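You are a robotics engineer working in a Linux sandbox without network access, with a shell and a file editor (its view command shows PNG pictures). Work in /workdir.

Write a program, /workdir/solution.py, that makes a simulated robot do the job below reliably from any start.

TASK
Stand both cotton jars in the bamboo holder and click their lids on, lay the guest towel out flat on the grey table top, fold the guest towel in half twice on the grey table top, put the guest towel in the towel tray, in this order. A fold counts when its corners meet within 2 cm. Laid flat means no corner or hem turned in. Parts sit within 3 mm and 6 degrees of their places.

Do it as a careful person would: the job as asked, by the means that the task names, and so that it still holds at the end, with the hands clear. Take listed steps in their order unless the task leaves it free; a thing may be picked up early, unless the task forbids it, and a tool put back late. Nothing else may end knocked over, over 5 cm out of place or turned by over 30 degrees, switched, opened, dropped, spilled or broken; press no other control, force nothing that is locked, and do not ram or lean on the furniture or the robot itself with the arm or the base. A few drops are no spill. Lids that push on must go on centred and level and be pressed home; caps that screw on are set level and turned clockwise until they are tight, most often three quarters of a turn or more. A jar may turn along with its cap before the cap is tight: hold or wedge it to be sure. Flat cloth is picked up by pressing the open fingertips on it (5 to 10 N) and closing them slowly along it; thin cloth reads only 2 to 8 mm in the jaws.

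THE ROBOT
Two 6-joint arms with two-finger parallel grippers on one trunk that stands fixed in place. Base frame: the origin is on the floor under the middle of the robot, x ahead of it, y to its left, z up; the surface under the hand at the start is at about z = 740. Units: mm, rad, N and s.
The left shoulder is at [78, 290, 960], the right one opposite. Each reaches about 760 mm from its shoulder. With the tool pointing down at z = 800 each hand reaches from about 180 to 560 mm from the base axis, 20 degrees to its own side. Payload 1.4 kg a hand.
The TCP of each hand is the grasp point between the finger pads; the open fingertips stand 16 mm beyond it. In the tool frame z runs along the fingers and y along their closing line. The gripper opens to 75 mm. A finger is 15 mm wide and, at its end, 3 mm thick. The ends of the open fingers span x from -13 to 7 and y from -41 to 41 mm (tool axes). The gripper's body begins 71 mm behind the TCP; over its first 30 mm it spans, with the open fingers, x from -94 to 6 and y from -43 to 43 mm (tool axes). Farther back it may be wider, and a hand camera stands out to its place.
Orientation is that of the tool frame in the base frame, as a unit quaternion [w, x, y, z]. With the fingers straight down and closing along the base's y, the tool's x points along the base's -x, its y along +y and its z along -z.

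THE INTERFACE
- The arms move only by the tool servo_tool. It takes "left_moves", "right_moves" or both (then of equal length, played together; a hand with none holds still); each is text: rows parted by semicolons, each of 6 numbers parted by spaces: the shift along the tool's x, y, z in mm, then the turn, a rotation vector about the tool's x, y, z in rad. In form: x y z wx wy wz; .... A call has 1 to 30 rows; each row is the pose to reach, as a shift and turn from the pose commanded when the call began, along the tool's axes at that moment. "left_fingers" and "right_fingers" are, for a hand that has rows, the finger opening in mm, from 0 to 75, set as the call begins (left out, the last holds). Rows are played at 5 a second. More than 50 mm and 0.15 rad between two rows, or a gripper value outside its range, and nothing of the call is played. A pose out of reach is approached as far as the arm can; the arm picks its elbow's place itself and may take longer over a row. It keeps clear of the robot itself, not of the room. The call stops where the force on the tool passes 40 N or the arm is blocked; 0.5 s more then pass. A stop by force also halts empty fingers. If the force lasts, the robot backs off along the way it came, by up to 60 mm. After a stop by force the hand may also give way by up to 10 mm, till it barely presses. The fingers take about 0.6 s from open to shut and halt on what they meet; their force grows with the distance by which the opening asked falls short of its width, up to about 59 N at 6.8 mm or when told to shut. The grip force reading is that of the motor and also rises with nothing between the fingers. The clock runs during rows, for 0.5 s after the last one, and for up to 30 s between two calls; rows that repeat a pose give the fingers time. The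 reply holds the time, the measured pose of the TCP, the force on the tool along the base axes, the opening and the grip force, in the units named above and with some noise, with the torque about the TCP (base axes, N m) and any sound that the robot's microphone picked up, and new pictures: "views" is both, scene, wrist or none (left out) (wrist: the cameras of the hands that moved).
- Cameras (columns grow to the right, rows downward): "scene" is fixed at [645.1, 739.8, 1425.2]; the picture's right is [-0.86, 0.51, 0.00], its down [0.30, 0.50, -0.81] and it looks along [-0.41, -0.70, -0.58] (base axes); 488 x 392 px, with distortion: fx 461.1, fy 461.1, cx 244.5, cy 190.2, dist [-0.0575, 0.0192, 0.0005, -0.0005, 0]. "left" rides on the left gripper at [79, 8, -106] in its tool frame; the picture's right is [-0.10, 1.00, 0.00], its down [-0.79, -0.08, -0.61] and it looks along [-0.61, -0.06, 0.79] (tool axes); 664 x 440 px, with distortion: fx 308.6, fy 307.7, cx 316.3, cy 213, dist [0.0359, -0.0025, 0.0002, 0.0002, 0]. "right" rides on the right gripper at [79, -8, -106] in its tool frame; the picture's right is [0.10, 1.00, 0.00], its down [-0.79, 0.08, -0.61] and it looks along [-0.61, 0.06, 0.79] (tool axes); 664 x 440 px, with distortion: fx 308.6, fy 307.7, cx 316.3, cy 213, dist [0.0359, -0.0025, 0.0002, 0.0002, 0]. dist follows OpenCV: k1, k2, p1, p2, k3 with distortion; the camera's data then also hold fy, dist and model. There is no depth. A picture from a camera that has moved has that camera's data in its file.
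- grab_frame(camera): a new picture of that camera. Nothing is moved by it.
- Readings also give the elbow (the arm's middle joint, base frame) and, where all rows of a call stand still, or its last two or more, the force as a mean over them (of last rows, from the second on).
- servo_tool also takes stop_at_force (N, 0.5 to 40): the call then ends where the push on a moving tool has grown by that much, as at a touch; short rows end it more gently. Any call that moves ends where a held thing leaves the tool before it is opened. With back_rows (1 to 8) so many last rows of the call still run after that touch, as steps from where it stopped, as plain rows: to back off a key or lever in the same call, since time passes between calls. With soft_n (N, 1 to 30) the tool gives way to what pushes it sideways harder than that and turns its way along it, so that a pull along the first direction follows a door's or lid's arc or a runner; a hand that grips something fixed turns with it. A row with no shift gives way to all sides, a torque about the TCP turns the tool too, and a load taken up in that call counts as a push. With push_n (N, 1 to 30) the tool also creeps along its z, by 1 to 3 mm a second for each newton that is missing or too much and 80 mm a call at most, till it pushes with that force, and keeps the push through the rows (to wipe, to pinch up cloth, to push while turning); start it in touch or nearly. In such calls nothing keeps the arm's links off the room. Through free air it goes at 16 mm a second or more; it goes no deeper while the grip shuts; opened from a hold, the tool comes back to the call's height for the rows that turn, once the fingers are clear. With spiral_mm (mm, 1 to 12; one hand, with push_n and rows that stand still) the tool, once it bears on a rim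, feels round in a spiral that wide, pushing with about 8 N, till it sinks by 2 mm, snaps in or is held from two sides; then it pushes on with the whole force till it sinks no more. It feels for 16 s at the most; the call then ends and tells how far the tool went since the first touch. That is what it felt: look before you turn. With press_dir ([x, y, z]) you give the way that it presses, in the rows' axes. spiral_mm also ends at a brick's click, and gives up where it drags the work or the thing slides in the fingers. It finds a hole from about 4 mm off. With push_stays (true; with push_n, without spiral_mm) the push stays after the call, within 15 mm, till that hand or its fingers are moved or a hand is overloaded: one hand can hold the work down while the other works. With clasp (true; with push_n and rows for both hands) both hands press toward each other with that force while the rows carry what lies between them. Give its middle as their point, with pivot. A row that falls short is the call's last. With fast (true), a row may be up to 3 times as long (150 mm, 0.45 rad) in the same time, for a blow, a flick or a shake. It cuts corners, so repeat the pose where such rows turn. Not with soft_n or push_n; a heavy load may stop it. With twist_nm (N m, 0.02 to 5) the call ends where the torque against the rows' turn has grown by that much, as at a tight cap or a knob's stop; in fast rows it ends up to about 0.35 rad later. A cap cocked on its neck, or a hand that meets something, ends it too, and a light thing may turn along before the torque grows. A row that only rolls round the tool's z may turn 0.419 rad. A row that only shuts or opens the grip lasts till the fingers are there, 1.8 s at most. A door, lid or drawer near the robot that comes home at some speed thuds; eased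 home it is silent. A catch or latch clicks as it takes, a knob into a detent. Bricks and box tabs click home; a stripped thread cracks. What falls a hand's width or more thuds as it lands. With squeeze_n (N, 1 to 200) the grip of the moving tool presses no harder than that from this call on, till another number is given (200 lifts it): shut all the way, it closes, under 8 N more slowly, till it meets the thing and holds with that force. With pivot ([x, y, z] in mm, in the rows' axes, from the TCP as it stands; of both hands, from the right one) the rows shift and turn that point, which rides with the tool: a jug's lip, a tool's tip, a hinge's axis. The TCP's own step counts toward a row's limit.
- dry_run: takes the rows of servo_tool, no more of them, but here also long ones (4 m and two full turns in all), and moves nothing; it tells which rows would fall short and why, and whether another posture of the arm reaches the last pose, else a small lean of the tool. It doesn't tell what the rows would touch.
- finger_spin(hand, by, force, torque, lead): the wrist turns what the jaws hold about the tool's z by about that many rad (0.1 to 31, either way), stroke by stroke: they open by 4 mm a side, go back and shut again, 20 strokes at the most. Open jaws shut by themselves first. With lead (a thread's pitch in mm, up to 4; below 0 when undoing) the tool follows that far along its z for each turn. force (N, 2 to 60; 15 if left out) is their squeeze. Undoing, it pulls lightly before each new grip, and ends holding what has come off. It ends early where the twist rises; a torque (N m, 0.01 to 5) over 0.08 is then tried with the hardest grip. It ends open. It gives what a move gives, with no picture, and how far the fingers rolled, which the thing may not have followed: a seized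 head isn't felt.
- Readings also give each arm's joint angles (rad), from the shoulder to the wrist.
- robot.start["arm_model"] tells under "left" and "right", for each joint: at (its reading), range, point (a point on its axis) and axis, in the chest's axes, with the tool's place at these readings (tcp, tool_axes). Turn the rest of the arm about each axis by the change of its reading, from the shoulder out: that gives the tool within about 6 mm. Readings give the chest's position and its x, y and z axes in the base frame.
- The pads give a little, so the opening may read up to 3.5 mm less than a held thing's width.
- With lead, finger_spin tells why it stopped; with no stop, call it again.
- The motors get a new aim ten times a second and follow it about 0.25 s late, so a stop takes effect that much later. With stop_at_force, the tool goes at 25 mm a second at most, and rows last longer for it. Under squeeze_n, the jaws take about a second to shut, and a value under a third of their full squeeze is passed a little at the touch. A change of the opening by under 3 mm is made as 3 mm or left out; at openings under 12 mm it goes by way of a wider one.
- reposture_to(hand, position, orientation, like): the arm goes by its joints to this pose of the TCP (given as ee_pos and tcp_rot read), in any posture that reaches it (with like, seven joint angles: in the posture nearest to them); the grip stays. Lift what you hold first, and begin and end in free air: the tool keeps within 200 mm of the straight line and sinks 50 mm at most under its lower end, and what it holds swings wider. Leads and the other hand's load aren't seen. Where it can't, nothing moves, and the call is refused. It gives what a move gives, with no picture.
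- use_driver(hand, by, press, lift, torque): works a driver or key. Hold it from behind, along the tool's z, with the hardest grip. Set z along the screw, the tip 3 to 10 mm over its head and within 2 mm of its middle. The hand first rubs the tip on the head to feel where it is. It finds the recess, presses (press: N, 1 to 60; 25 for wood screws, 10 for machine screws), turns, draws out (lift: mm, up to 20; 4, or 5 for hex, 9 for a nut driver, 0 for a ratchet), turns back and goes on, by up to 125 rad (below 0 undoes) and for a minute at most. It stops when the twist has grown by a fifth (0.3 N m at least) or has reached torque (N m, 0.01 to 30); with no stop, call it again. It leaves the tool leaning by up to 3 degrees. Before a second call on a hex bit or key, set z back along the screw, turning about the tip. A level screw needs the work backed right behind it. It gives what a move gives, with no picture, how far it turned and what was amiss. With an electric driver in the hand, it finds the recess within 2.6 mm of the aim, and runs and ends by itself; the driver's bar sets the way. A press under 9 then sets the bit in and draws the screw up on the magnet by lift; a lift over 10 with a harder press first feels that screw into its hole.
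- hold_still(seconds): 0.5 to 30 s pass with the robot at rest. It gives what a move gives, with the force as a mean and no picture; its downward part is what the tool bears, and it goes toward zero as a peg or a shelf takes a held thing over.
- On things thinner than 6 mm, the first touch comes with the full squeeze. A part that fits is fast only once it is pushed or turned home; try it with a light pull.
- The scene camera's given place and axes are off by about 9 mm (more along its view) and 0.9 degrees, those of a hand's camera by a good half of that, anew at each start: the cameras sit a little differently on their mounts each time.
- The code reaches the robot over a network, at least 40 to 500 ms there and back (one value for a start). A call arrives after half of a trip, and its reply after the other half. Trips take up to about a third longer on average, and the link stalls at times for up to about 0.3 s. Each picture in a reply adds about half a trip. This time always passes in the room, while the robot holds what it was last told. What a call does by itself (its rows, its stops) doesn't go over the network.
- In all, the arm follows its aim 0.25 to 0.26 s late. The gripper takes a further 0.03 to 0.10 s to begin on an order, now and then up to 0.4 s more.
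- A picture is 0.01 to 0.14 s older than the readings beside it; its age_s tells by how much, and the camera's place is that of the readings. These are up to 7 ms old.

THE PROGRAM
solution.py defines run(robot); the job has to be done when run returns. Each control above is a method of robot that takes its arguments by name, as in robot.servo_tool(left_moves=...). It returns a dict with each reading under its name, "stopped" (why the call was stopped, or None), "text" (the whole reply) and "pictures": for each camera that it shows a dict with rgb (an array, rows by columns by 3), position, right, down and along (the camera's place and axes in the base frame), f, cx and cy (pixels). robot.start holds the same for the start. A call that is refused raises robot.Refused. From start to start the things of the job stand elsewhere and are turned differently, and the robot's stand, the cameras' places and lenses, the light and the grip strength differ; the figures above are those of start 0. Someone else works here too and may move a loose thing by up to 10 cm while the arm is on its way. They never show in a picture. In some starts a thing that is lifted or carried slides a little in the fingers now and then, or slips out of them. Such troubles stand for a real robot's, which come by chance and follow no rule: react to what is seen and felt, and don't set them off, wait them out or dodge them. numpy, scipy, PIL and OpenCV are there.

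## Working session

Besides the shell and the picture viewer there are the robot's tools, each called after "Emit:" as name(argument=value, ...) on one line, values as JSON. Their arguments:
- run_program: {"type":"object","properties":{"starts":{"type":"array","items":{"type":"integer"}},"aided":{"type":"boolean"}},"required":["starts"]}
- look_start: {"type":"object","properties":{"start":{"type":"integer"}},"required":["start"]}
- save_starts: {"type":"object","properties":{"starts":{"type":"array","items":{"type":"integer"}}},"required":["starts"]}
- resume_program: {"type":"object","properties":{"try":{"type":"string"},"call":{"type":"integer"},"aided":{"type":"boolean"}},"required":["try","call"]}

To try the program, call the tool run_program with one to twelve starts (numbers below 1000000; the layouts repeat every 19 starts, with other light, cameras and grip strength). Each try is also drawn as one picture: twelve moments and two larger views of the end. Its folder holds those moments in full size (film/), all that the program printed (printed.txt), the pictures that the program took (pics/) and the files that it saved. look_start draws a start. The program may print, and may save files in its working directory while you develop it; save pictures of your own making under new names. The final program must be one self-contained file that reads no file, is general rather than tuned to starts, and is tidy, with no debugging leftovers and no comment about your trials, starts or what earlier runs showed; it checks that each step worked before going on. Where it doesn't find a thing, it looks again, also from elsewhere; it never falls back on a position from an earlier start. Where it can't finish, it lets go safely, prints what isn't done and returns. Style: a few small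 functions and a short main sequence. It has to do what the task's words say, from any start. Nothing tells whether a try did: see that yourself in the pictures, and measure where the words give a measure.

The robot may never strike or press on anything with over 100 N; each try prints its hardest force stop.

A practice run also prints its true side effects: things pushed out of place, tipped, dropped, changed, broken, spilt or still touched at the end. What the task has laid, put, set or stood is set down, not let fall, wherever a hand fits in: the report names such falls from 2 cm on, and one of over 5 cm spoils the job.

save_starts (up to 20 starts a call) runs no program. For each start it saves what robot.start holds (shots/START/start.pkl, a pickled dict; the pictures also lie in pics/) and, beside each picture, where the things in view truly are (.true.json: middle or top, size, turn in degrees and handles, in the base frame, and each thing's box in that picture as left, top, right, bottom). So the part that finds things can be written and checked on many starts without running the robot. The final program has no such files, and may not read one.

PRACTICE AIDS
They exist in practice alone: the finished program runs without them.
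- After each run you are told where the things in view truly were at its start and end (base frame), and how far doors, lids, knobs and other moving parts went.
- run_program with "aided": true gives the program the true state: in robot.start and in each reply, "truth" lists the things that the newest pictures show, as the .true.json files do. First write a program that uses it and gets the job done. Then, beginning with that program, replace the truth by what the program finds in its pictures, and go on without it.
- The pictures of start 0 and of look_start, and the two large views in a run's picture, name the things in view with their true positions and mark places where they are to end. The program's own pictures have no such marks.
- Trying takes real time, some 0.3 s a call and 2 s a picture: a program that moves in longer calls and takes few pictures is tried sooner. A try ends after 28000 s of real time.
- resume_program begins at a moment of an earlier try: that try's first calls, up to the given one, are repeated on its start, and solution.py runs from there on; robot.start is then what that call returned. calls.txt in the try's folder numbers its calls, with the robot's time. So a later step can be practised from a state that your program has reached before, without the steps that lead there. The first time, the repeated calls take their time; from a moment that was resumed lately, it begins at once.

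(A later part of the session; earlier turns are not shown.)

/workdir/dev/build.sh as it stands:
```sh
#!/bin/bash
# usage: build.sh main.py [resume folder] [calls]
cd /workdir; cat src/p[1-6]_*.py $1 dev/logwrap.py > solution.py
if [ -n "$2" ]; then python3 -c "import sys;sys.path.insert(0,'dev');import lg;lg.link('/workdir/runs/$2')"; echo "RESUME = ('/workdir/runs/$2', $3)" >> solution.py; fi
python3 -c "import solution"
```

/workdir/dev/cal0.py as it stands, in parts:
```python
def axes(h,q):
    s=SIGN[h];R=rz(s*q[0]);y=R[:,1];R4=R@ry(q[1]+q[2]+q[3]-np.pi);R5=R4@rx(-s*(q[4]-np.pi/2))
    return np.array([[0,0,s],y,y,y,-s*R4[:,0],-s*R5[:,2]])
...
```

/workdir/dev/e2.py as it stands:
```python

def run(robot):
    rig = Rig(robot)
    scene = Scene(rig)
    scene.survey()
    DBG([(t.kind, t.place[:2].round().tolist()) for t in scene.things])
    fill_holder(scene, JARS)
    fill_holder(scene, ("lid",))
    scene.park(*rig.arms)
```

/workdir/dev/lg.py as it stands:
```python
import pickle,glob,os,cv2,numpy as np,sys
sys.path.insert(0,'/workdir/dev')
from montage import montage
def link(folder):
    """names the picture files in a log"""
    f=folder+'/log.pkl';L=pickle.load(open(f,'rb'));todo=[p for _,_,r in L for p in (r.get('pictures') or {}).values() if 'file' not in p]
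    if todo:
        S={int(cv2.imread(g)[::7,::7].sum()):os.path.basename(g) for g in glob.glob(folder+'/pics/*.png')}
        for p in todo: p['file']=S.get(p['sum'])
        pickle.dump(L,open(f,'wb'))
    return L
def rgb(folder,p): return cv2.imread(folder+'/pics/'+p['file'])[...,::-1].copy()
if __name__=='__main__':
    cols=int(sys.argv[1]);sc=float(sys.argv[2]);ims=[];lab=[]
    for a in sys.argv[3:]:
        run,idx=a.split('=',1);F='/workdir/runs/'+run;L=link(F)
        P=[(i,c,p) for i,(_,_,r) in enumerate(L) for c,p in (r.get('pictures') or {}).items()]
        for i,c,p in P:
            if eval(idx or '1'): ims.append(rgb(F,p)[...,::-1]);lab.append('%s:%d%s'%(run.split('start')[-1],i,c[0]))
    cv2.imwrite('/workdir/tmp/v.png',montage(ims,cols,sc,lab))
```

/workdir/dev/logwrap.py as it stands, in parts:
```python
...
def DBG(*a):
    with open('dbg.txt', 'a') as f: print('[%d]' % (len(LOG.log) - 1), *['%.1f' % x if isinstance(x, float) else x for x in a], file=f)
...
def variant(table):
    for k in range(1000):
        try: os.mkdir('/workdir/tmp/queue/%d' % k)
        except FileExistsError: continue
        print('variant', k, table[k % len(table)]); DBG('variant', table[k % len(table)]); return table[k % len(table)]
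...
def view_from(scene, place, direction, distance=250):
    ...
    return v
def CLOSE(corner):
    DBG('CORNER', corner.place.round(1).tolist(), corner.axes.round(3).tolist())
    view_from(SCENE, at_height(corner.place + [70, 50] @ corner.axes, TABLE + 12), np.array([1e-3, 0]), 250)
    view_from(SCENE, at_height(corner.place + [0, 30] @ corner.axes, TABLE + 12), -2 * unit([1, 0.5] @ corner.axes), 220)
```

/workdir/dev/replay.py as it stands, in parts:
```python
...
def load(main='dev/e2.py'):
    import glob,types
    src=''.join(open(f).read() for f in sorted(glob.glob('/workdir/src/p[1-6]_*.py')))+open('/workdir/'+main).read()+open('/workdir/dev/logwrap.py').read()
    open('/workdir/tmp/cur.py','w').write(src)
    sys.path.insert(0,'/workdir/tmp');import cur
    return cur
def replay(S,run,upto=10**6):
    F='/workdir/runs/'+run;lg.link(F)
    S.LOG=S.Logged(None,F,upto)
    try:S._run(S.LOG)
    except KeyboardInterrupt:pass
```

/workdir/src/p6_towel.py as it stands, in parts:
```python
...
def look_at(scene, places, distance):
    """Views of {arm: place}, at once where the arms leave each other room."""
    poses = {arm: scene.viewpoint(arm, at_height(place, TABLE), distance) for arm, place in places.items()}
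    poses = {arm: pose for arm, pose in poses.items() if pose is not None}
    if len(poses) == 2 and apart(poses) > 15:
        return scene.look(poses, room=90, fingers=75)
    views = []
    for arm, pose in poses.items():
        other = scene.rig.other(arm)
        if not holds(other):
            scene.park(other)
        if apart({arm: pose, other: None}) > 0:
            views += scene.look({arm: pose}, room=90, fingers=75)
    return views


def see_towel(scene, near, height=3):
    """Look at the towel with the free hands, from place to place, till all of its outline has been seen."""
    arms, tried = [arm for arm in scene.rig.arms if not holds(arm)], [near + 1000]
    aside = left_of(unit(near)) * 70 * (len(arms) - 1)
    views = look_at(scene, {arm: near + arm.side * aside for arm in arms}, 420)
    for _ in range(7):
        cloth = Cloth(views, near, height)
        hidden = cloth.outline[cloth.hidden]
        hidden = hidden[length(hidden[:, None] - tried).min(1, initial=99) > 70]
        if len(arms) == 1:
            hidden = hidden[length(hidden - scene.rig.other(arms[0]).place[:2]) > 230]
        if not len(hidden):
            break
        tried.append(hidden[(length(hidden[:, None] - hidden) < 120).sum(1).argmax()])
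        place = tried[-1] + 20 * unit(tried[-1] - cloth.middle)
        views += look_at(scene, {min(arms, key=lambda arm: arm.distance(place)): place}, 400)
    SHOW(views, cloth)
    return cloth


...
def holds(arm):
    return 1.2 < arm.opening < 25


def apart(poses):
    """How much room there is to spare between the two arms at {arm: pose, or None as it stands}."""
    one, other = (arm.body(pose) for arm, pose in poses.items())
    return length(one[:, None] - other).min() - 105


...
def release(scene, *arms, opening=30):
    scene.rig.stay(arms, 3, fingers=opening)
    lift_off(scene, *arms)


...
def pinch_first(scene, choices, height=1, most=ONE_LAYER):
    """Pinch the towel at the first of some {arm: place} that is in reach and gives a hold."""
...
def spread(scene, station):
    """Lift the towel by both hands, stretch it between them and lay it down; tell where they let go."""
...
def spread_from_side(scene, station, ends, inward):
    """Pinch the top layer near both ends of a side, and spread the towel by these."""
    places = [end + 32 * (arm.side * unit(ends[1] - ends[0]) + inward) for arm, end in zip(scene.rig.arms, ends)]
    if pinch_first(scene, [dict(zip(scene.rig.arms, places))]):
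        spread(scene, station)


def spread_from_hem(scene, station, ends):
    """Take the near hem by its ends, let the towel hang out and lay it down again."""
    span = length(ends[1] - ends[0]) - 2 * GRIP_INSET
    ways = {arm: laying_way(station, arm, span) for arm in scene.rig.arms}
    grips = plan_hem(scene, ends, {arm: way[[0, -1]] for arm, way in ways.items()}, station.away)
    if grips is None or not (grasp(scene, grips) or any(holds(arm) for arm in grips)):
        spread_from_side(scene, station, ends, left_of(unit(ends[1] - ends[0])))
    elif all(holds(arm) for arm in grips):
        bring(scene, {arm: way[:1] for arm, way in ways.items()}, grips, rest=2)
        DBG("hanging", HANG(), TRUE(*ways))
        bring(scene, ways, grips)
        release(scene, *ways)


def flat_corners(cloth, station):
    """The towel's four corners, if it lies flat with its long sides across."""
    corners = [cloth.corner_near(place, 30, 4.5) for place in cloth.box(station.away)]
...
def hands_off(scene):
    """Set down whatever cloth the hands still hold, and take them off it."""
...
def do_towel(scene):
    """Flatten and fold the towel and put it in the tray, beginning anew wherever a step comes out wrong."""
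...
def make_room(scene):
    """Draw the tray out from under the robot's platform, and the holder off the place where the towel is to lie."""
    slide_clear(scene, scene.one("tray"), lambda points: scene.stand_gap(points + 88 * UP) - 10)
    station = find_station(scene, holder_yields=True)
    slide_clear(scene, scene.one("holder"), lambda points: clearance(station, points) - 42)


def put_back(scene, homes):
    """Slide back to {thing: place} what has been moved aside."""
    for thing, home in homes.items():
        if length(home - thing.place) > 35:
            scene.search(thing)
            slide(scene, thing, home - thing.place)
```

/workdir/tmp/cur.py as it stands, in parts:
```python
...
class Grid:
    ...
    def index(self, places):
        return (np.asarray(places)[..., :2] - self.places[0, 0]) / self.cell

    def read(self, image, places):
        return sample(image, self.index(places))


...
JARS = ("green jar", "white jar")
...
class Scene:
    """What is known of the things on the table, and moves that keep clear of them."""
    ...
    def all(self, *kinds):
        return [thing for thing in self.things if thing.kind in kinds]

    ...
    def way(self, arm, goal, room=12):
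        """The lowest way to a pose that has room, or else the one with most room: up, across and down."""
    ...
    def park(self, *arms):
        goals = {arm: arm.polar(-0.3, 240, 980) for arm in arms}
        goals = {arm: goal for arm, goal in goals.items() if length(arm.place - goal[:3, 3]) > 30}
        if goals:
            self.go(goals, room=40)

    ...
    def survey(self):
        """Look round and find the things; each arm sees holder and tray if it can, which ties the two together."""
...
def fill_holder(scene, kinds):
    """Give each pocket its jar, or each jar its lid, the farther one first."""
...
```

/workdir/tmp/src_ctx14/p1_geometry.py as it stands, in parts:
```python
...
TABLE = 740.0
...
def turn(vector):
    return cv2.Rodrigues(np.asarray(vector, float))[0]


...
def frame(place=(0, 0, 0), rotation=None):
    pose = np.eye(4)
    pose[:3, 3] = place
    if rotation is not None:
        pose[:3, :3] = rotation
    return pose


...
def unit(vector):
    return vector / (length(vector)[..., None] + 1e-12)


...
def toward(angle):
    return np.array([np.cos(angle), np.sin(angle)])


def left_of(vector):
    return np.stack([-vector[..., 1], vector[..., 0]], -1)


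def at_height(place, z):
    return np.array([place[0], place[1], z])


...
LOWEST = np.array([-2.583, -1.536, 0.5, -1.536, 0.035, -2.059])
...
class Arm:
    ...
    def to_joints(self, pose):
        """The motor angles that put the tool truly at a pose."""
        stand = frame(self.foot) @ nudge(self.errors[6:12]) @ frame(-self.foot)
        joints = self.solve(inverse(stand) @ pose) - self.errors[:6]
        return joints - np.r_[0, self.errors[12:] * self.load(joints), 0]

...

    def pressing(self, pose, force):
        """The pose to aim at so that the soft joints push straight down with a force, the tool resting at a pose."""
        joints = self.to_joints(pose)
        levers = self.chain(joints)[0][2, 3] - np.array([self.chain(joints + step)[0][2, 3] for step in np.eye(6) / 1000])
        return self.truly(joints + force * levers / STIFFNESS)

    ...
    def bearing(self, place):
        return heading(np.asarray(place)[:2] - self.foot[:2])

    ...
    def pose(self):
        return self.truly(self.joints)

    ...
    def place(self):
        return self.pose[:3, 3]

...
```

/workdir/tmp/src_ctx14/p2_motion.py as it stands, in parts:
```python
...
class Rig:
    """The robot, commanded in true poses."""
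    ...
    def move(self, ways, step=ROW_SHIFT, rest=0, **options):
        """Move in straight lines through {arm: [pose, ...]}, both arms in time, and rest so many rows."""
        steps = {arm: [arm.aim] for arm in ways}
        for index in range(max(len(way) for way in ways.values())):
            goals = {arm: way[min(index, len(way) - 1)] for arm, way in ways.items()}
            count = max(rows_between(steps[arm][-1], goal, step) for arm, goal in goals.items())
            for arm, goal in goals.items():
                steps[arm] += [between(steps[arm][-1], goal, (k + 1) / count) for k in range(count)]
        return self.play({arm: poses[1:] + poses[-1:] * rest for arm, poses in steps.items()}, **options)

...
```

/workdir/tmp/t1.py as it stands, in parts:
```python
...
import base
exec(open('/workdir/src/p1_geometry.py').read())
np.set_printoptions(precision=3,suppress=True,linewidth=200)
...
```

```bash
cd /workdir; cp -r src tmp/src_ctx15; python3 - <<'E'
import re
def sub(f,a,b,n=1):
    s=open(f).read(); assert s.count(a)>=1,(f,a); open(f,'w').write(s.replace(a,b) if n==0 else s.replace(a,b,n))
sub('src/p1_geometry.py','''    def pressing(self, pose, force):''','''    def eased(self, pose):
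        """A pose, leaned outward as far as it takes to keep the elbow bent: a straight arm reads false forces."""
        axis = at_height(-left_of(toward(self.bearing(pose[:3, 3]))), 0)
        poses = (frame(pose[:3, 3], turn(angle * axis) @ pose[:3, :3]) for angle in np.arange(0, 0.6, 0.03))
        return next((one for one in poses if self.to_joints(one)[2] > LOWEST[2] + 0.06), pose)

    def pressing(self, pose, force):''')
sub('src/p2_motion.py','goals = {arm: way[min(index, len(way) - 1)] for arm, way in ways.items()}','goals = {arm: arm.eased(way[min(index, len(way) - 1)]) for arm, way in ways.items()}')
sub('src/p6_towel.py','.min() - 105','.min() - 138')
sub('src/p6_towel.py','apart(poses) > 15:','apart(poses) > 10:')
sub('src/p6_towel.py','aside = left_of(unit(near)) * 70 *','aside = left_of(unit(near)) * 88 *')
sub('src/p6_towel.py','''    if pinch_first(scene, [dict(zip(scene.rig.arms, places))]):
        spread(scene, station)


def spread_from_hem''','''    return spread(scene, station) if pinch_first(scene, [dict(zip(scene.rig.arms, places))]) else None


def spread_from_hem''')
sub('src/p6_towel.py','''    """Take the near hem by its ends, let the towel hang out and lay it down again."""''','''    """Take the near hem by its ends, let the towel hang out and lay it down again; tell whether it was gripped."""''')
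sub('src/p6_towel.py','''        spread_from_side(scene, station, ends, left_of(unit(ends[1] - ends[0])))
    elif all(holds(arm) for arm in grips):''','''        return spread_from_side(scene, station, ends, left_of(unit(ends[1] - ends[0]))) is not None
    if all(holds(arm) for arm in grips):''')
sub('src/p6_towel.py','''        release(scene, *ways)


def flat_corners''','''        release(scene, *ways)
    return True


def flat_corners''')
sub('src/p6_towel.py','''            spread_from_hem(scene, station, ends)
            held, hem_tries = None, hem_tries + 1''','''            held, hem_tries = None, hem_tries + (1 if spread_from_hem(scene, station, ends) else 3)''')
s=open('dev/logwrap.py').read()
i=s.index('def CLOSE(corner):')
s=s[:i]+'''def CLOSE(corner):
    DBG('CORNER', corner.place.round(1).tolist(), corner.axes.round(3).tolist())
    view_from(SCENE, at_height(corner.place + [25, 25] @ corner.axes, TABLE + 12), np.array([1e-3, 0]), 255)
    view_from(SCENE, at_height(corner.place + [140, 70] @ corner.axes, TABLE + 12), np.array([1e-3, 0]), 290)
'''
open('dev/logwrap.py','w').write(s)
E
cat > dev/e31.py <<'E'

def run(robot):
    global SCENE, BUDGET, AGAIN, SET_BACK, SET_FORWARD
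    BUDGET, AGAIN = 2300, 1600
    SET_BACK, SET_FORWARD = variant([(15, 14), (19, 6), (18, 10)])
    rig = Rig(robot)
    SCENE = scene = Scene(rig)
    scene.survey()
    fill_holder(scene, JARS)
    fill_holder(scene, ("lid",))
    homes = {thing: thing.place for thing in scene.all("tray", "holder")}
    DBG("ROOM")
    make_room(scene)
    DBG("TOWEL")
    try:
        do_towel(scene)
    except TimeUp:
        print("time up")
        hands_off(scene)
    put_back(scene, homes)
    scene.park(*rig.arms)
E
dev/build.sh dev/e31.py; cat tmp/t53.py; cat dev/tsurvey.py | head -40; cat dev/replay.py | head -40
```

```text
import sys;sys.path.insert(0,'/workdir/tmp');from t13 import *
ims=[]
class Stop(Exception):pass
for s in range(19):
    sc,tw=layout(s);t0=time.time();print(s,end=' ');rig=sc.rig
    im=np.full((300,400,3),255,np.uint8);px=lambda p:np.stack([200-np.asarray(p)[...,1]/4,260-np.asarray(p)[...,0]/4],-1).round().astype(np.int32)
    def draw(col):
      for t in sc.things:
        z=S.KINDS[t.kind].size
        if len(z)==2: cv2.polylines(im,[px(S.carry(t.pose,np.array([[1,1,0],[1,-1,0],[-1,-1,0],[-1,1,0]])*[z[0]/2,z[1]/2,0]))],True,col)
    draw((190,190,190))
    def move(ways,*a,**k):
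        for arm,w in ways.items(): arm.joints=arm.to_joints(w[-1]);arm.order=arm.built(w[-1])
        return False
    rig.move=move;rig.stay=lambda*a,**k:False;sc.search=lambda*a:None;sc.park=lambda*a:None;sc.go=lambda g,**k:move({a:[p] for a,p in g.items()})
    heap=S.Thing('towel',S.frame([*tw[:,:2].mean(0),740]));sc.things.append(heap);homes={t:t.place for t in sc.all('tray','holder')}
    cv2.rectangle(im,px([168,437]).tolist(),px([-68,-437]).tolist(),(150,150,150))
    try:
        S.make_room(sc);draw((0,0,0));sc.things.remove(heap)
        st=S.find_station(sc);F=S.station_points(st,np.array([1,-1,1,-1])*206,np.array([1,1,-1,-1])*145);cv2.polylines(im,[px(F[[0,1,3,2]])],True,(160,160,0),2)
        P=S.plan_second_fold(sc,F[2:]+190*st.away);print('f2',P.arm.name,'tilt %.0f'%np.degrees(P.grip.tilt),end=' ')
        M=S.plan_lift(sc,S.OpenCorner(P.goal,np.array([-P.grip.inward,S.unit(P.grip.aside)])));print('lift %.0f'%np.degrees(M.grip.tilt),[int(np.degrees(np.arcsin(abs(p[2,1])))) for p in M.goal],end=' ')
        S.put_back(sc,homes)
    except S.Failed as e:print(e,end='')
    print('%.1fs'%(time.time()-t0));ims.append(im)
cv2.imwrite('tmp/v.png',montage(ims,5,0.8,[str(i) for i in range(19)]))
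import sys,time;sys.path.insert(0,'/workdir/dev')
from lg import *
for p in ('p1_geometry','p2_motion','p3_vision','p4_scene'): exec(compile(open(f'/workdir/src/{p}.py').read(),p,'exec'))
np.set_printoptions(precision=2,suppress=True,linewidth=200)
NAME={'bamboo holder':'holder','cotton bud jar':'white jar','cotton pad jar':'green jar','bamboo lid':'lid','towel tray':'tray','grey table top':'table'}
def load(F,upto=999):
    L=link(F)[:upto]
    class R: start=L[0][2]
    rig=Rig(R);views=[];truth={}
    for i,(_,_,r) in enumerate(L):
        if 'left_ee_pos' in r: rig.note(r)
        for t in r.get('truth') or []:
            c=t.get('centre',t.get('top'))
            if t['name'] in NAME: truth.setdefault((NAME[t['name']],round(c[0]/20),round(c[1]/20)),(NAME[t['name']],np.array(c[:2]),t.get('yaw')))
        for a in rig.arms:
            p=(r.get('pictures') or {}).get(a.name)
            if p and i: views.append(View(a,dict(p,rgb=rgb(F,p)),rig.other(a).body()))
    return rig,views,list(truth.values())
def overlay(v,things):
    im=v.picture['rgb'][...,::-1].copy();im[~v.clear]//=2
    for t in things:
        seen=inverse(v.camera)@t.pose
        for body,_,_ in KINDS[t.kind].outlines:
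            P=carry(seen,silhouette(seen,body)[0])
            for u in v.pixels(P[P[:,2]>30]):
                if abs(u).max()<2000: cv2.circle(im,(u*16).astype(int).tolist(),10,(0,0,255),-1,cv2.LINE_AA,4)
    return im
if __name__=='__main__':
  Z={};V,M=pickle.load(open('/workdir/tmp/grip.pkl','rb'))
  for run in sys.argv[1:]:
    s=int(run.split('start')[1]);rig,views,truth=load('/workdir/runs/'+run);t0=time.time();out=[]
    for k,a in enumerate(rig.arms):
        P=[v.picture for v in views if v.arm is a];
        if 0: m=M[2*s+k];ref=frame(CAMERA_MOUNT[a.name][:3,3]+m[:3],CAMERA_MOUNT[a.name][:3,:3]@turn(m[3:]*.01));out.append(twist_of(ref@inverse(a.mount))*[1,1,1,57,57,57])
    sc=Scene(rig);sc.calibrate(views);things=sc.things;S=sc.sightings;mis=adjust(rig.arms,S,1)
    A=[];B=[]
    for t in things:
        c=[x for x in truth if x[0]==t.kind]
        A.append(t.place[:2]);B.append(min(c,key=lambda x:length(x[1]-t.place[:2]))[1] if c else t.place[:2])
    A=np.array(A);B=np.array(B);ok=length(A-B)<70;a0=A[ok].mean(0);b0=B[ok].mean(0);u,_,vt=np.linalg.svd((A[ok]-a0).T@(B[ok]-b0));E=(A-a0)@u@vt+b0-B
"""Offline replay of a logged run with the present source; hooks by monkeypatching."""
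import sys,os;sys.path.insert(0,'/workdir/dev');sys.path.insert(0,'/workdir')
import lg
def load(main='dev/e2.py'):
    import glob,types
    src=''.join(open(f).read() for f in sorted(glob.glob('/workdir/src/p[1-6]_*.py')))+open('/workdir/'+main).read()+open('/workdir/dev/logwrap.py').read()
    open('/workdir/tmp/cur.py','w').write(src)
    sys.path.insert(0,'/workdir/tmp');import cur
    return cur
def replay(S,run,upto=10**6):
    F='/workdir/runs/'+run;lg.link(F)
    S.LOG=S.Logged(None,F,upto)
    try:S._run(S.LOG)
    except KeyboardInterrupt:pass
```

```bash
cd /workdir; cat > tmp/t61.py <<'E'
import sys,os;sys.path.insert(0,'/workdir/dev')
import replay,time
os.chdir('/workdir/tmp')
S=replay.load('dev/e31.py');S.variant=lambda t:t[0]
S.DBG=lambda*a:print(len(S.LOG.log)-1,*a)
t=time.time()
replay.replay(S,'074_start43',40);print(time.time()-t)
E
python3 tmp/t61.py 2>&1 | tail -20; python3 tmp/t53.py | cut -c1-230
```

```text
25 PLAN green jar left [30.  -4.9  7.5] 1.0471975511965976
28 take green jar 0.8895267841321268 [381.2 271.5 740. ]
30 take green jar 0.3818860840707997 [380.9 271.7 740. ]
31 at grip [0.9 0.8 0.8]
34 held green jar [ 1.6 -0.  -1.8] [ 0.1  0.4 -1. ] 1.00
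34 support holder 1.8248321054540289 [597.6 331.1 740. ]
36 down True [-0.9  0.1 10. ] [-7.1 -1.3  1.4]
37 held green jar [ 2.5  0.1 -2.9] [0.4 2.1 4.9] 0.96
38 spiral [-12.8  -4.3  -0.8] [-0.8 -0.5  1. ] {'the left tool went since the first touch': [-15.6, -3.5, -11.3], 'stopped in row 4 (left hand)': 'it sank and bears again, or is held from two sides; the commanded pose is now the measured one'}
39 down False [ 0.9 -0.6 -0.6] [-10.1  -1.    4.4]
41.520020723342896
0 station 8.494014576849688 [430. -85.] 0.0 slide holder [11.3 64.   0. ] left 10.0 station 12.58900543875276 [ 430. -100.] 0.0 f2 left tilt 12 lift 0 [8, 8, 8, 20, 42, 42] slide holder [-11.2 -64.   -0. ] left 10.0 1.7s
1 slide tray [-16.5 -93.6   0. ] right 0.0 station 1.5651094023728338 [ 460. -235.] 10.0 slide holder [72.8 61.1  0. ] right 45.0 station 4.02881313739158 [ 445. -250.] 10.0 f2 right tilt 0 lift 0 [8, 0, 8, 20, 42, 42] slide holde
2 station 9.058171553456384 [430. -85.] 0.0 slide holder [32.5 56.3  0. ] left 0.0 station 12.729351645750734 [ 430. -100.] 0.0 f2 left tilt 12 lift 0 [8, 8, 8, 20, 42, 42] slide holder [-32.4 -56.3   0. ] left 0.0 1.6s
3 slide tray [-16.5 -93.6   0. ] right 0.0 station -5.48925561000512 [ 445. -250.] 10.0 slide holder [185.   0.   0.] right 38.0 station 2.7966617806701835 [ 445. -250.] 10.0 f2 right tilt 0 lift 0 [8, 0, 8, 20, 42, 42] slide hold
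4 station 12.051551443008975 [ 430. -100.] 0.0 station 14.473535009783367 [ 430. -130.] 0.0 f2 right tilt 18 lift 0 [25, 25, 8, 20, 42, 42] 1.4s
5 station 9.7429442453393 [430.  50.] 0.0 slide holder [49.8 41.8  0. ] left 29.999999999999996 station 10.518012591929951 [430.  35.] 0.0 f2 left tilt 0 lift 0 [0, 0, 8, 20, 35, 35] slide holder [-49.7 -41.8   0. ] left 29.999999
6 station 12.541374750324588 [430. 110.] 0.0 station 15.807196415594513 [430. 110.] 0.0 f2 left tilt 0 lift 0 [0, 0, 8, 20, 27, 27] 1.5s
7 station 9.393045831598496 [430. -70.] 0.0 slide holder [40.  69.3  0. ] left 29.999999999999996 station 13.152737825004074 [ 430. -100.] 0.0 f2 left tilt 12 lift 0 [8, 8, 8, 20, 42, 42] slide holder [-39.9 -69.3   0. ] left 29.9
8 slide tray [ -24.3 -137.9    0. ] right 0.0 station -1.2823313740948332 [ 460. -235.] 10.0 slide holder [185.   0.   0.] right 50.0 station 4.049425994088987 [ 445. -250.] 10.0 f2 right tilt 0 lift 0 [8, 0, 8, 20, 42, 42] slide 
9 station 12.66239200810894 [445. -25.] 0.0 station 12.250150425699594 [445. -55.] 0.0 f2 left tilt 6 lift 0 [17, 8, 8, 20, 42, 42] 1.5s
10 station 11.218115696963379 [445.   5.] 0.0 slide holder [25.  43.3  0. ] left 0.0 station 13.553337385506424 [445. -10.] 0.0 f2 left tilt 6 lift 0 [0, 0, 8, 20, 42, 35] slide holder [-24.9 -43.3   0. ] left 0.0 1.5s
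11 station 13.297223282002546 [445.   5.] 0.0 station 11.052713122380315 [445. -10.] 0.0 f2 left tilt 6 lift 0 [8, 0, 8, 20, 42, 42] 1.3s
12 station 10.980245193792703 [430.  50.] 0.0 slide holder [ 3.5 19.7  0. ] left 0.0 station 10.95565176547778 [445.  35.] 0.0 f2 left tilt 0 lift 0 [8, 0, 8, 20, 42, 42] 1.5s
13 station 11.22430877892016 [430. -70.] 0.0 slide holder [17.5 30.3  0. ] left 10.0 station 14.153350344491303 [ 430. -100.] 0.0 f2 left tilt 12 lift 0 [8, 8, 8, 20, 42, 42] 1.6s
14 station 14.132898412027362 [430. -70.] 0.0 station 17.187340883442232 [430. -85.] 0.0 f2 left tilt 12 lift 0 [8, 8, 8, 20, 42, 42] 1.5s
15 station 11.539400421420755 [445.   5.] 0.0 slide holder [50.  0.  0.] left 50.0 station 16.06896358748735 [430.   5.] 0.0 f2 left tilt 0 lift 0 [25, 25, 8, 20, 42, 42] slide holder [-49.9  -0.    0. ] left 50.0 2.1s
16 station 8.403355718626498 [430.   5.] 0.0 slide holder [80.  0.  0.] left 45.0 station 13.015829153004162 [430.   5.] 0.0 f2 left tilt 0 lift 24 [25, 25, 8, 20, 42, 42] slide holder [-79.9  -0.    0. ] left 45.0 1.8s
17 station 19.37219391461836 [445.  20.] 0.0 station 21.653612134421877 [445.  20.] 0.0 f2 left tilt 0 lift 0 [8, 0, 8, 20, 42, 42] 1.4s
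18 station 13.392051762806727 [430. 110.] 0.0 station 16.313061447780733 [430. 110.] 0.0 f2 left tilt 0 lift 0 [0, 0, 8, 20, 27, 27] 1.5s
```

```bash
cd /workdir; dev/build.sh dev/e31.py; rm -rf tmp/queue; mkdir tmp/queue
```

```text
(no output)
```

Emit:
run_program(starts=[39,41,65,76,59,62,45,73,72,48,61,36], aided=true)

```text
start 39: the program ran to its end; ended at 911 s after 341 calls; force stops 0; side effects: none; picture: runs/083_start39/film.png
truly, at the start (base frame, mm): bamboo holder middle [661.0, -259.0, 750.0], turned -36.0 degrees; cotton bud jar middle [356.0, -96.0, 775.0], turned 7.0 degrees; cotton pad jar middle [633.0, 7.0, 775.0], turned 111.0 degrees; bamboo lid middle [517.0, 49.0, 754.0], turned 102.0 degrees; bamboo lid middle [570.0, 180.0, 754.0], turned 22.0 degrees; guest towel middle [300.0, -327.0, 757.0], its own corners [[257.0, -285.0, 743.0], [215.0, -403.0, 743.0], [480.0, -371.0, 743.0], [268.0, -199.0, 752.0]], 37% lying open; grey table top top [380.0, -380.0, 740.0], turned -135.0 degrees; towel tray middle [9.0, -540.0, 752.0], turned -135.0 degrees
truly, at the end (base frame, mm): bamboo holder middle [669.0, -257.0, 750.0], turned -68.0 degrees; cotton bud jar middle [652.0, -218.0, 783.0], turned -34.0 degrees; cotton pad jar middle [684.0, -296.0, 783.0], turned 51.0 degrees; bamboo lid middle [684.0, -296.0, 826.0], turned 32.0 degrees; bamboo lid middle [652.0, -218.0, 826.0], turned -29.0 degrees; guest towel middle [17.0, -554.0, 762.0], its own corners [[-91.0, -523.0, 753.0], [-74.0, -500.0, 749.0], [-89.0, -534.0, 767.0], [-93.0, -531.0, 756.0]], 24% lying open; grey table top top [380.0, -380.0, 740.0], turned -135.0 degrees; towel tray middle [9.0, -544.0, 752.0], turned -135.0 degrees
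variant 2 (18, 10)
calls 342 clock 910.6 real 1750

start 41: the program ran to its end; ended at 1156 s after 471 calls; force stops 0; side effects: none; picture: runs/083_start41/film.png
truly, at the start (base frame, mm): bamboo holder middle [528.0, -135.0, 750.0], turned -165.0 degrees; cotton bud jar middle [588.0, 68.0, 775.0], turned 72.0 degrees; cotton pad jar middle [691.0, -86.0, 775.0], turned -125.0 degrees; bamboo lid middle [336.0, -29.0, 754.0], turned -161.0 degrees; bamboo lid middle [383.0, 39.0, 754.0], turned -58.0 degrees; guest towel middle [315.0, -297.0, 758.0], its own corners [[265.0, -260.0, 743.0], [259.0, -389.0, 743.0], [493.0, -296.0, 743.0], [232.0, -220.0, 779.0]], 31% lying open; grey table top top [380.0, -380.0, 740.0], turned -135.0 degrees; tray top [9.0, -540.0, 746.0], turned -135.0 degrees; towel tray middle [9.0, -540.0, 752.0], turned -135.0 degrees
truly, at the end (base frame, mm): bamboo holder middle [535.0, -140.0, 750.0], turned -166.0 degrees; cotton bud jar middle [576.0, -129.0, 783.0], turned 54.0 degrees; cotton pad jar middle [492.0, -150.0, 783.0], turned -153.0 degrees; bamboo lid middle [492.0, -150.0, 826.0], turned 175.0 degrees; bamboo lid middle [576.0, -129.0, 826.0], turned -87.0 degrees; guest towel middle [8.0, -561.0, 760.0], its own corners [[-99.0, -542.0, 749.0], [-97.0, -520.0, 757.0], [-101.0, -530.0, 759.0], [-98.0, -531.0, 765.0]], 27% lying open; grey table top top [380.0, -380.0, 740.0], turned -135.0 degrees; tray top [9.0, -545.0, 746.0], turned -134.0 degrees; towel tray middle [9.0, -545.0, 752.0], turned -134.0 degrees
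variant 1 (19, 6)
calls 472 clock 1156.1 real 2355

start 65: the program ran to its end; ended at 46 s after 18 calls; force stops 0; side effects: none; picture: runs/083_start65/film.png
truly, at the start (base frame, mm): bamboo holder middle [527.0, -88.0, 750.0], turned 139.0 degrees; cotton bud jar middle [695.0, -165.0, 775.0], turned 123.0 degrees; cotton pad jar middle [430.0, 44.0, 775.0], turned 41.0 degrees; bamboo lid middle [619.0, -56.0, 754.0], turned 118.0 degrees; bamboo lid middle [545.0, 174.0, 754.0], turned 5.0 degrees; guest towel middle [336.0, -300.0, 758.0], its own corners [[303.0, -247.0, 743.0], [251.0, -368.0, 743.0], [497.0, -365.0, 743.0], [298.0, -191.0, 776.0]], 33% lying open; grey table top top [416.0, -345.0, 740.0], turned -135.0 degrees; towel tray middle [45.0, -504.0, 752.0], turned -135.0 degrees
truly, at the end (base frame, mm): bamboo holder middle [527.0, -88.0, 750.0], turned 139.0 degrees; cotton bud jar middle [695.0, -165.0, 775.0], turned 123.0 degrees; cotton pad jar middle [430.0, 44.0, 775.0], turned 41.0 degrees; bamboo lid middle [619.0, -56.0, 754.0], turned 118.0 degrees; bamboo lid middle [545.0, 174.0, 754.0], turned 5.0 degrees; guest towel middle [336.0, -300.0, 758.0], its own corners [[303.0, -247.0, 743.0], [251.0, -368.0, 743.0], [497.0, -365.0, 743.0], [298.0, -191.0, 776.0]], 33% lying open; grey table top top [416.0, -345.0, 740.0], turned -135.0 degrees
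variant 3 (15, 14)
Failed('found no tray') ['survey']
calls 19 clock 46.1 real 252

start 76: the program ran to its end; ended at 1127 s after 497 calls; force stops 0; side effects: none; picture: runs/083_start76/film.png
truly, at the start (base frame, mm): bamboo holder middle [527.0, 192.0, 750.0], turned -112.0 degrees; cotton bud jar middle [230.0, 400.0, 775.0], turned 92.0 degrees; cotton pad jar middle [349.0, 171.0, 775.0], turned 56.0 degrees; bamboo lid middle [243.0, 314.0, 754.0], turned -116.0 degrees; bamboo lid middle [349.0, 297.0, 754.0], turned -87.0 degrees; guest towel middle [405.0, -76.0, 758.0], its own corners [[349.0, -105.0, 743.0], [450.0, -182.0, 743.0], [497.0, 75.0, 743.0], [314.0, -78.0, 775.0]], 33% lying open; grey table top top [538.0, -100.0, 740.0], turned -90.0 degrees; tray top [388.0, -475.0, 746.0], turned -90.0 degrees
truly, at the end (base frame, mm): bamboo holder middle [532.0, 198.0, 750.0], turned -110.0 degrees; cotton bud jar middle [516.0, 156.0, 783.0], turned 135.0 degrees; cotton pad jar middle [545.0, 238.0, 783.0], turned 80.0 degrees; bamboo lid middle [516.0, 156.0, 826.0], turned 148.0 degrees; bamboo lid middle [545.0, 238.0, 826.0], turned -94.0 degrees; guest towel middle [520.0, -112.0, 751.0], its own corners [[416.0, -274.0, 743.0], [536.0, -217.0, 760.0], [414.0, 50.0, 743.0], [560.0, 46.0, 755.0]], 46% lying open; grey table top top [538.0, -100.0, 740.0], turned -90.0 degrees; tray top [384.0, -482.0, 746.0], turned -92.0 degrees; towel tray middle [384.0, -482.0, 752.0], turned -92.0 degrees
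variant 6 (15, 14)
time up
calls 498 clock 1126.6 real 2383

start 59: the program ran to its end; ended at 1078 s after 404 calls; force stops 0; side effects: none; picture: runs/083_start59/film.png
truly, at the start (base frame, mm): bamboo holder middle [498.0, 174.0, 750.0], turned 20.0 degrees; cotton bud jar middle [340.0, 205.0, 775.0], turned 112.0 degrees; cotton pad jar middle [276.0, 378.0, 775.0], turned 85.0 degrees; bamboo lid middle [457.0, 432.0, 754.0], turned 118.0 degrees; bamboo lid middle [314.0, 112.0, 754.0], turned 47.0 degrees; guest towel middle [356.0, -110.0, 758.0], its own corners [[307.0, -137.0, 743.0], [416.0, -202.0, 743.0], [403.0, 61.0, 743.0], [247.0, -154.0, 773.0]], 33% lying open; grey table top top [538.0, -100.0, 740.0], turned -90.0 degrees; tray top [388.0, -475.0, 746.0], turned -90.0 degrees; towel tray middle [388.0, -475.0, 752.0], turned -90.0 degrees
truly, at the end (base frame, mm): bamboo holder middle [503.0, 183.0, 750.0], turned 16.0 degrees; cotton bud jar middle [544.0, 195.0, 783.0], turned 116.0 degrees; cotton pad jar middle [462.0, 171.0, 783.0], turned 12.0 degrees; bamboo lid middle [544.0, 195.0, 826.0], turned 86.0 degrees; bamboo lid middle [462.0, 171.0, 826.0], turned 61.0 degrees; guest towel middle [397.0, -485.0, 761.0], its own corners [[293.0, -541.0, 759.0], [309.0, -541.0, 782.0], [303.0, -538.0, 750.0], [295.0, -538.0, 752.0]], 26% lying open; grey table top top [538.0, -100.0, 740.0], turned -90.0 degrees; tray top [388.0, -475.0, 746.0], turned -90.0 degrees; towel tray middle [388.0, -475.0, 752.0], turned -90.0 degrees
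variant 5 (18, 10)
calls 405 clock 1077.3 real 2220

start 62: the program ran to its end; ended at 1082 s after 440 calls; force stops 0; side effects: none; picture: runs/083_start62/film.png
truly, at the start (base frame, mm): bamboo holder middle [599.0, 333.0, 750.0], turned 74.0 degrees; cotton bud jar middle [275.0, 384.0, 775.0], turned -85.0 degrees; cotton pad jar middle [381.0, 274.0, 775.0], turned 166.0 degrees; bamboo lid middle [194.0, 399.0, 754.0], turned -8.0 degrees; bamboo lid middle [254.0, 213.0, 754.0], turned 53.0 degrees; guest towel middle [418.0, 78.0, 758.0], its own corners [[357.0, 92.0, 743.0], [402.0, -33.0, 743.0], [576.0, 176.0, 743.0], [311.0, 115.0, 768.0]], 34% lying open; grey table top top [488.0, 50.0, 740.0], turned -90.0 degrees; tray top [338.0, -325.0, 746.0], turned -90.0 degrees; towel tray middle [338.0, -325.0, 752.0], turned -90.0 degrees
truly, at the end (base frame, mm): bamboo holder middle [588.0, 341.0, 750.0], turned 71.0 degrees; cotton bud jar middle [574.0, 299.0, 783.0], turned -153.0 degrees; cotton pad jar middle [602.0, 381.0, 783.0], turned 174.0 degrees; bamboo lid middle [574.0, 299.0, 826.0], turned -31.0 degrees; bamboo lid middle [602.0, 381.0, 826.0], turned 145.0 degrees; guest towel middle [512.0, 23.0, 748.0], its own corners [[610.0, 217.0, 750.0], [339.0, 187.0, 743.0], [416.0, -106.0, 750.0], [534.0, -143.0, 746.0]], 68% lying open; grey table top top [488.0, 50.0, 740.0], turned -90.0 degrees; tray top [333.0, -321.0, 746.0], turned -88.0 degrees; towel tray middle [333.0, -321.0, 752.0], turned -88.0 degrees
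variant 0 (15, 14)
time up
calls 441 clock 1081.9 real 2389

start 45: the program ran to its end; ended at 997 s after 411 calls; force stops 0; side effects: none; picture: runs/083_start45/film.png
truly, at the start (base frame, mm): bamboo holder middle [596.0, 190.0, 750.0], turned 65.0 degrees; cotton bud jar middle [530.0, 389.0, 775.0], turned -25.0 degrees; cotton pad jar middle [336.0, 105.0, 775.0], turned 154.0 degrees; bamboo lid middle [249.0, 41.0, 754.0], turned -154.0 degrees; bamboo lid middle [331.0, 231.0, 754.0], turned 178.0 degrees; guest towel middle [413.0, -127.0, 757.0], its own corners [[357.0, -146.0, 743.0], [448.0, -235.0, 743.0], [534.0, 9.0, 743.0], [287.0, -106.0, 770.0]], 36% lying open; grey table top top [538.0, -100.0, 740.0], turned -90.0 degrees; tray top [388.0, -475.0, 746.0], turned -90.0 degrees; towel tray middle [388.0, -475.0, 752.0], turned -90.0 degrees
truly, at the end (base frame, mm): bamboo holder middle [601.0, 195.0, 750.0], turned 64.0 degrees; cotton bud jar middle [620.0, 233.0, 783.0], turned -44.0 degrees; cotton pad jar middle [582.0, 156.0, 783.0], turned -157.0 degrees; bamboo lid middle [582.0, 156.0, 826.0], turned -87.0 degrees; bamboo lid middle [620.0, 233.0, 826.0], turned -147.0 degrees; guest towel middle [394.0, -494.0, 759.0], its own corners [[286.0, -539.0, 753.0], [292.0, -542.0, 766.0], [307.0, -558.0, 750.0], [290.0, -536.0, 749.0]], 27% lying open; grey table top top [538.0, -100.0, 740.0], turned -90.0 degrees; tray top [388.0, -475.0, 746.0], turned -90.0 degrees; towel tray middle [388.0, -475.0, 752.0], turned -90.0 degrees
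variant 9 (15, 14)
calls 412 clock 996.6 real 2147

start 73: the program ran to its end; ended at 1009 s after 418 calls; force stops 0; side effects: none; picture: runs/083_start73/film.png
truly, at the start (base frame, mm): bamboo holder middle [714.0, 41.0, 750.0], turned -174.0 degrees; cotton bud jar middle [523.0, 13.0, 775.0], turned 166.0 degrees; cotton pad jar middle [363.0, 129.0, 775.0], turned -152.0 degrees; bamboo lid middle [268.0, 195.0, 754.0], turned -102.0 degrees; bamboo lid middle [394.0, -55.0, 754.0], turned 27.0 degrees; guest towel middle [489.0, -247.0, 759.0], its own corners [[423.0, -239.0, 743.0], [491.0, -357.0, 743.0], [631.0, -153.0, 743.0], [375.0, -214.0, 770.0]], 31% lying open; grey table top top [588.0, -250.0, 740.0], turned -90.0 degrees; tray top [438.0, -625.0, 746.0], turned -90.0 degrees
truly, at the end (base frame, mm): bamboo holder middle [642.0, 71.0, 750.0], turned -176.0 degrees; cotton bud jar middle [685.0, 73.0, 783.0], turned 162.0 degrees; cotton pad jar middle [598.0, 68.0, 783.0], turned -147.0 degrees; bamboo lid middle [598.0, 68.0, 826.0], turned -53.0 degrees; bamboo lid middle [685.0, 73.0, 826.0], turned 54.0 degrees; guest towel middle [410.0, 9.0, 743.0], its own corners [[267.0, -198.0, 743.0], [560.0, -198.0, 745.0], [563.0, 215.0, 743.0], [269.0, 220.0, 747.0]], 100% lying open; grey table top top [588.0, -250.0, 740.0], turned -90.0 degrees; tray top [438.0, -625.0, 746.0], turned -90.0 degrees; towel tray middle [438.0, -625.0, 752.0], turned -90.0 degrees
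variant 4 (19, 6)
time up
calls 419 clock 1008.9 real 2336

start 72: the program ran to its end; ended at 897 s after 334 calls; force stops 0; side effects: none; picture: runs/083_start72/film.png
truly, at the start (base frame, mm): bamboo holder middle [680.0, 36.0, 750.0], turned -77.0 degrees; cotton bud jar middle [397.0, 246.0, 775.0], turned -120.0 degrees; cotton pad jar middle [372.0, 142.0, 775.0], turned -106.0 degrees; bamboo lid middle [351.0, 371.0, 754.0], turned 48.0 degrees; bamboo lid middle [297.0, 113.0, 754.0], turned 91.0 degrees; guest towel middle [505.0, -171.0, 758.0], its own corners [[441.0, -168.0, 743.0], [499.0, -283.0, 743.0], [655.0, -65.0, 743.0], [392.0, -120.0, 764.0]], 34% lying open; grey table top top [588.0, -150.0, 740.0], turned -90.0 degrees; tray top [438.0, -525.0, 746.0], turned -90.0 degrees
truly, at the end (base frame, mm): bamboo holder middle [654.0, 27.0, 750.0], turned -64.0 degrees; cotton bud jar middle [672.0, -12.0, 783.0], turned -99.0 degrees; cotton pad jar middle [634.0, 65.0, 783.0], turned -88.0 degrees; bamboo lid middle [672.0, -12.0, 826.0], turned 0.0 degrees; bamboo lid middle [634.0, 65.0, 826.0], turned 134.0 degrees; guest towel middle [452.0, -535.0, 760.0], its own corners [[361.0, -586.0, 781.0], [346.0, -587.0, 768.0], [350.0, -585.0, 756.0], [354.0, -590.0, 749.0]], 26% lying open; grey table top top [588.0, -150.0, 740.0], turned -90.0 degrees; tray top [438.0, -525.0, 746.0], turned -90.0 degrees; towel tray middle [438.0, -525.0, 752.0], turned -90.0 degrees
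variant 10 (19, 6)
calls 335 clock 897.3 real 1834

start 48: the program ran to its end; ended at 1065 s after 459 calls; force stops 0; side effects: none; picture: runs/083_start48/film.png
truly, at the start (base frame, mm): bamboo holder middle [490.0, 295.0, 750.0], turned 89.0 degrees; cotton bud jar middle [331.0, 301.0, 775.0], turned -62.0 degrees; cotton pad jar middle [216.0, 346.0, 775.0], turned 2.0 degrees; bamboo lid middle [185.0, 492.0, 754.0], turned 94.0 degrees; bamboo lid middle [388.0, 391.0, 754.0], turned -104.0 degrees; guest towel middle [354.0, -7.0, 758.0], its own corners [[306.0, -39.0, 743.0], [415.0, -108.0, 745.0], [418.0, 162.0, 743.0], [257.0, -40.0, 774.0]], 34% lying open; grey table top top [488.0, 0.0, 740.0], turned -90.0 degrees; tray top [338.0, -375.0, 746.0], turned -90.0 degrees; pack of toilet rolls middle [738.0, 520.0, 840.0], turned -95.0 degrees
truly, at the end (base frame, mm): bamboo holder middle [495.0, 305.0, 750.0], turned 91.0 degrees; cotton bud jar middle [496.0, 263.0, 783.0], turned -68.0 degrees; cotton pad jar middle [493.0, 348.0, 783.0], turned 36.0 degrees; bamboo lid middle [493.0, 348.0, 826.0], turned -2.0 degrees; bamboo lid middle [496.0, 263.0, 826.0], turned -126.0 degrees; guest towel middle [480.0, 10.0, 745.0], its own corners [[565.0, -193.0, 776.0], [330.0, -188.0, 747.0], [357.0, 227.0, 744.0], [529.0, 166.0, 761.0]], 86% lying open; grey table top top [488.0, 0.0, 740.0], turned -90.0 degrees; tray top [338.0, -375.0, 746.0], turned -90.0 degrees; towel tray middle [338.0, -375.0, 752.0], turned -90.0 degrees
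variant 7 (19, 6)
time up
calls 460 clock 1064.8 real 2353

start 61: the program ran to its end; ended at 861 s after 381 calls; force stops 0; side effects: none; picture: runs/083_start61/film.png
truly, at the start (base frame, mm): bamboo holder middle [536.0, 234.0, 750.0], turned 49.0 degrees; cotton bud jar middle [436.0, 80.0, 775.0], turned -23.0 degrees; cotton pad jar middle [416.0, -7.0, 775.0], turned 83.0 degrees; bamboo lid middle [277.0, 77.0, 754.0], turned -22.0 degrees; bamboo lid middle [291.0, 166.0, 754.0], turned 78.0 degrees; guest towel middle [448.0, -186.0, 758.0], its own corners [[393.0, -193.0, 743.0], [462.0, -296.0, 743.0], [579.0, -62.0, 743.0], [335.0, -179.0, 771.0]], 32% lying open; grey table top top [538.0, -200.0, 740.0], turned -90.0 degrees; tray top [388.0, -575.0, 746.0], turned -90.0 degrees
truly, at the end (base frame, mm): bamboo holder middle [535.0, 234.0, 750.0], turned 49.0 degrees; cotton pad jar middle [507.0, 202.0, 783.0], turned 111.0 degrees; guest towel middle [408.0, -579.0, 761.0], its own corners [[353.0, -634.0, 757.0], [306.0, -630.0, 749.0], [308.0, -638.0, 754.0], [314.0, -639.0, 761.0]], 25% lying open; grey table top top [538.0, -200.0, 740.0], turned -90.0 degrees; tray top [388.0, -575.0, 746.0], turned -90.0 degrees; towel tray middle [388.0, -575.0, 752.0], turned -90.0 degrees
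variant 8 (18, 10)
calls 382 clock 860.9 real 1946

start 36: the program ran to its end; ended at 1114 s after 485 calls; force stops 0; side effects: none; picture: runs/083_start36/film.png
truly, at the start (base frame, mm): bamboo holder middle [502.0, 500.0, 750.0], turned -74.0 degrees; cotton bud jar middle [475.0, 239.0, 775.0], turned 97.0 degrees; cotton pad jar middle [337.0, 282.0, 775.0], turned 61.0 degrees; bamboo lid middle [599.0, 256.0, 754.0], turned -35.0 degrees; bamboo lid middle [280.0, 175.0, 754.0], turned -79.0 degrees; guest towel middle [404.0, 33.0, 758.0], its own corners [[347.0, 11.0, 743.0], [436.0, -78.0, 743.0], [520.0, 171.0, 743.0], [295.0, 40.0, 780.0]], 35% lying open; grey table top top [538.0, 0.0, 740.0], turned -90.0 degrees; tray top [388.0, -375.0, 746.0], turned -90.0 degrees; towel tray middle [388.0, -375.0, 752.0], turned -90.0 degrees
truly, at the end (base frame, mm): bamboo holder middle [502.0, 499.0, 750.0], turned -74.0 degrees; cotton bud jar middle [514.0, 457.0, 783.0], turned 125.0 degrees; cotton pad jar middle [490.0, 540.0, 783.0], turned 88.0 degrees; bamboo lid middle [490.0, 540.0, 826.0], turned -1.0 degrees; bamboo lid middle [514.0, 457.0, 826.0], turned 1.0 degrees; guest towel middle [396.0, -379.0, 760.0], its own corners [[311.0, -446.0, 777.0], [301.0, -440.0, 776.0], [293.0, -431.0, 761.0], [296.0, -432.0, 749.0]], 25% lying open; grey table top top [538.0, 0.0, 740.0], turned -90.0 degrees; tray top [388.0, -375.0, 746.0], turned -90.0 degrees; towel tray middle [388.0, -375.0, 752.0], turned -90.0 degrees
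variant 11 (18, 10)
calls 486 clock 1113.5 real 2407
```

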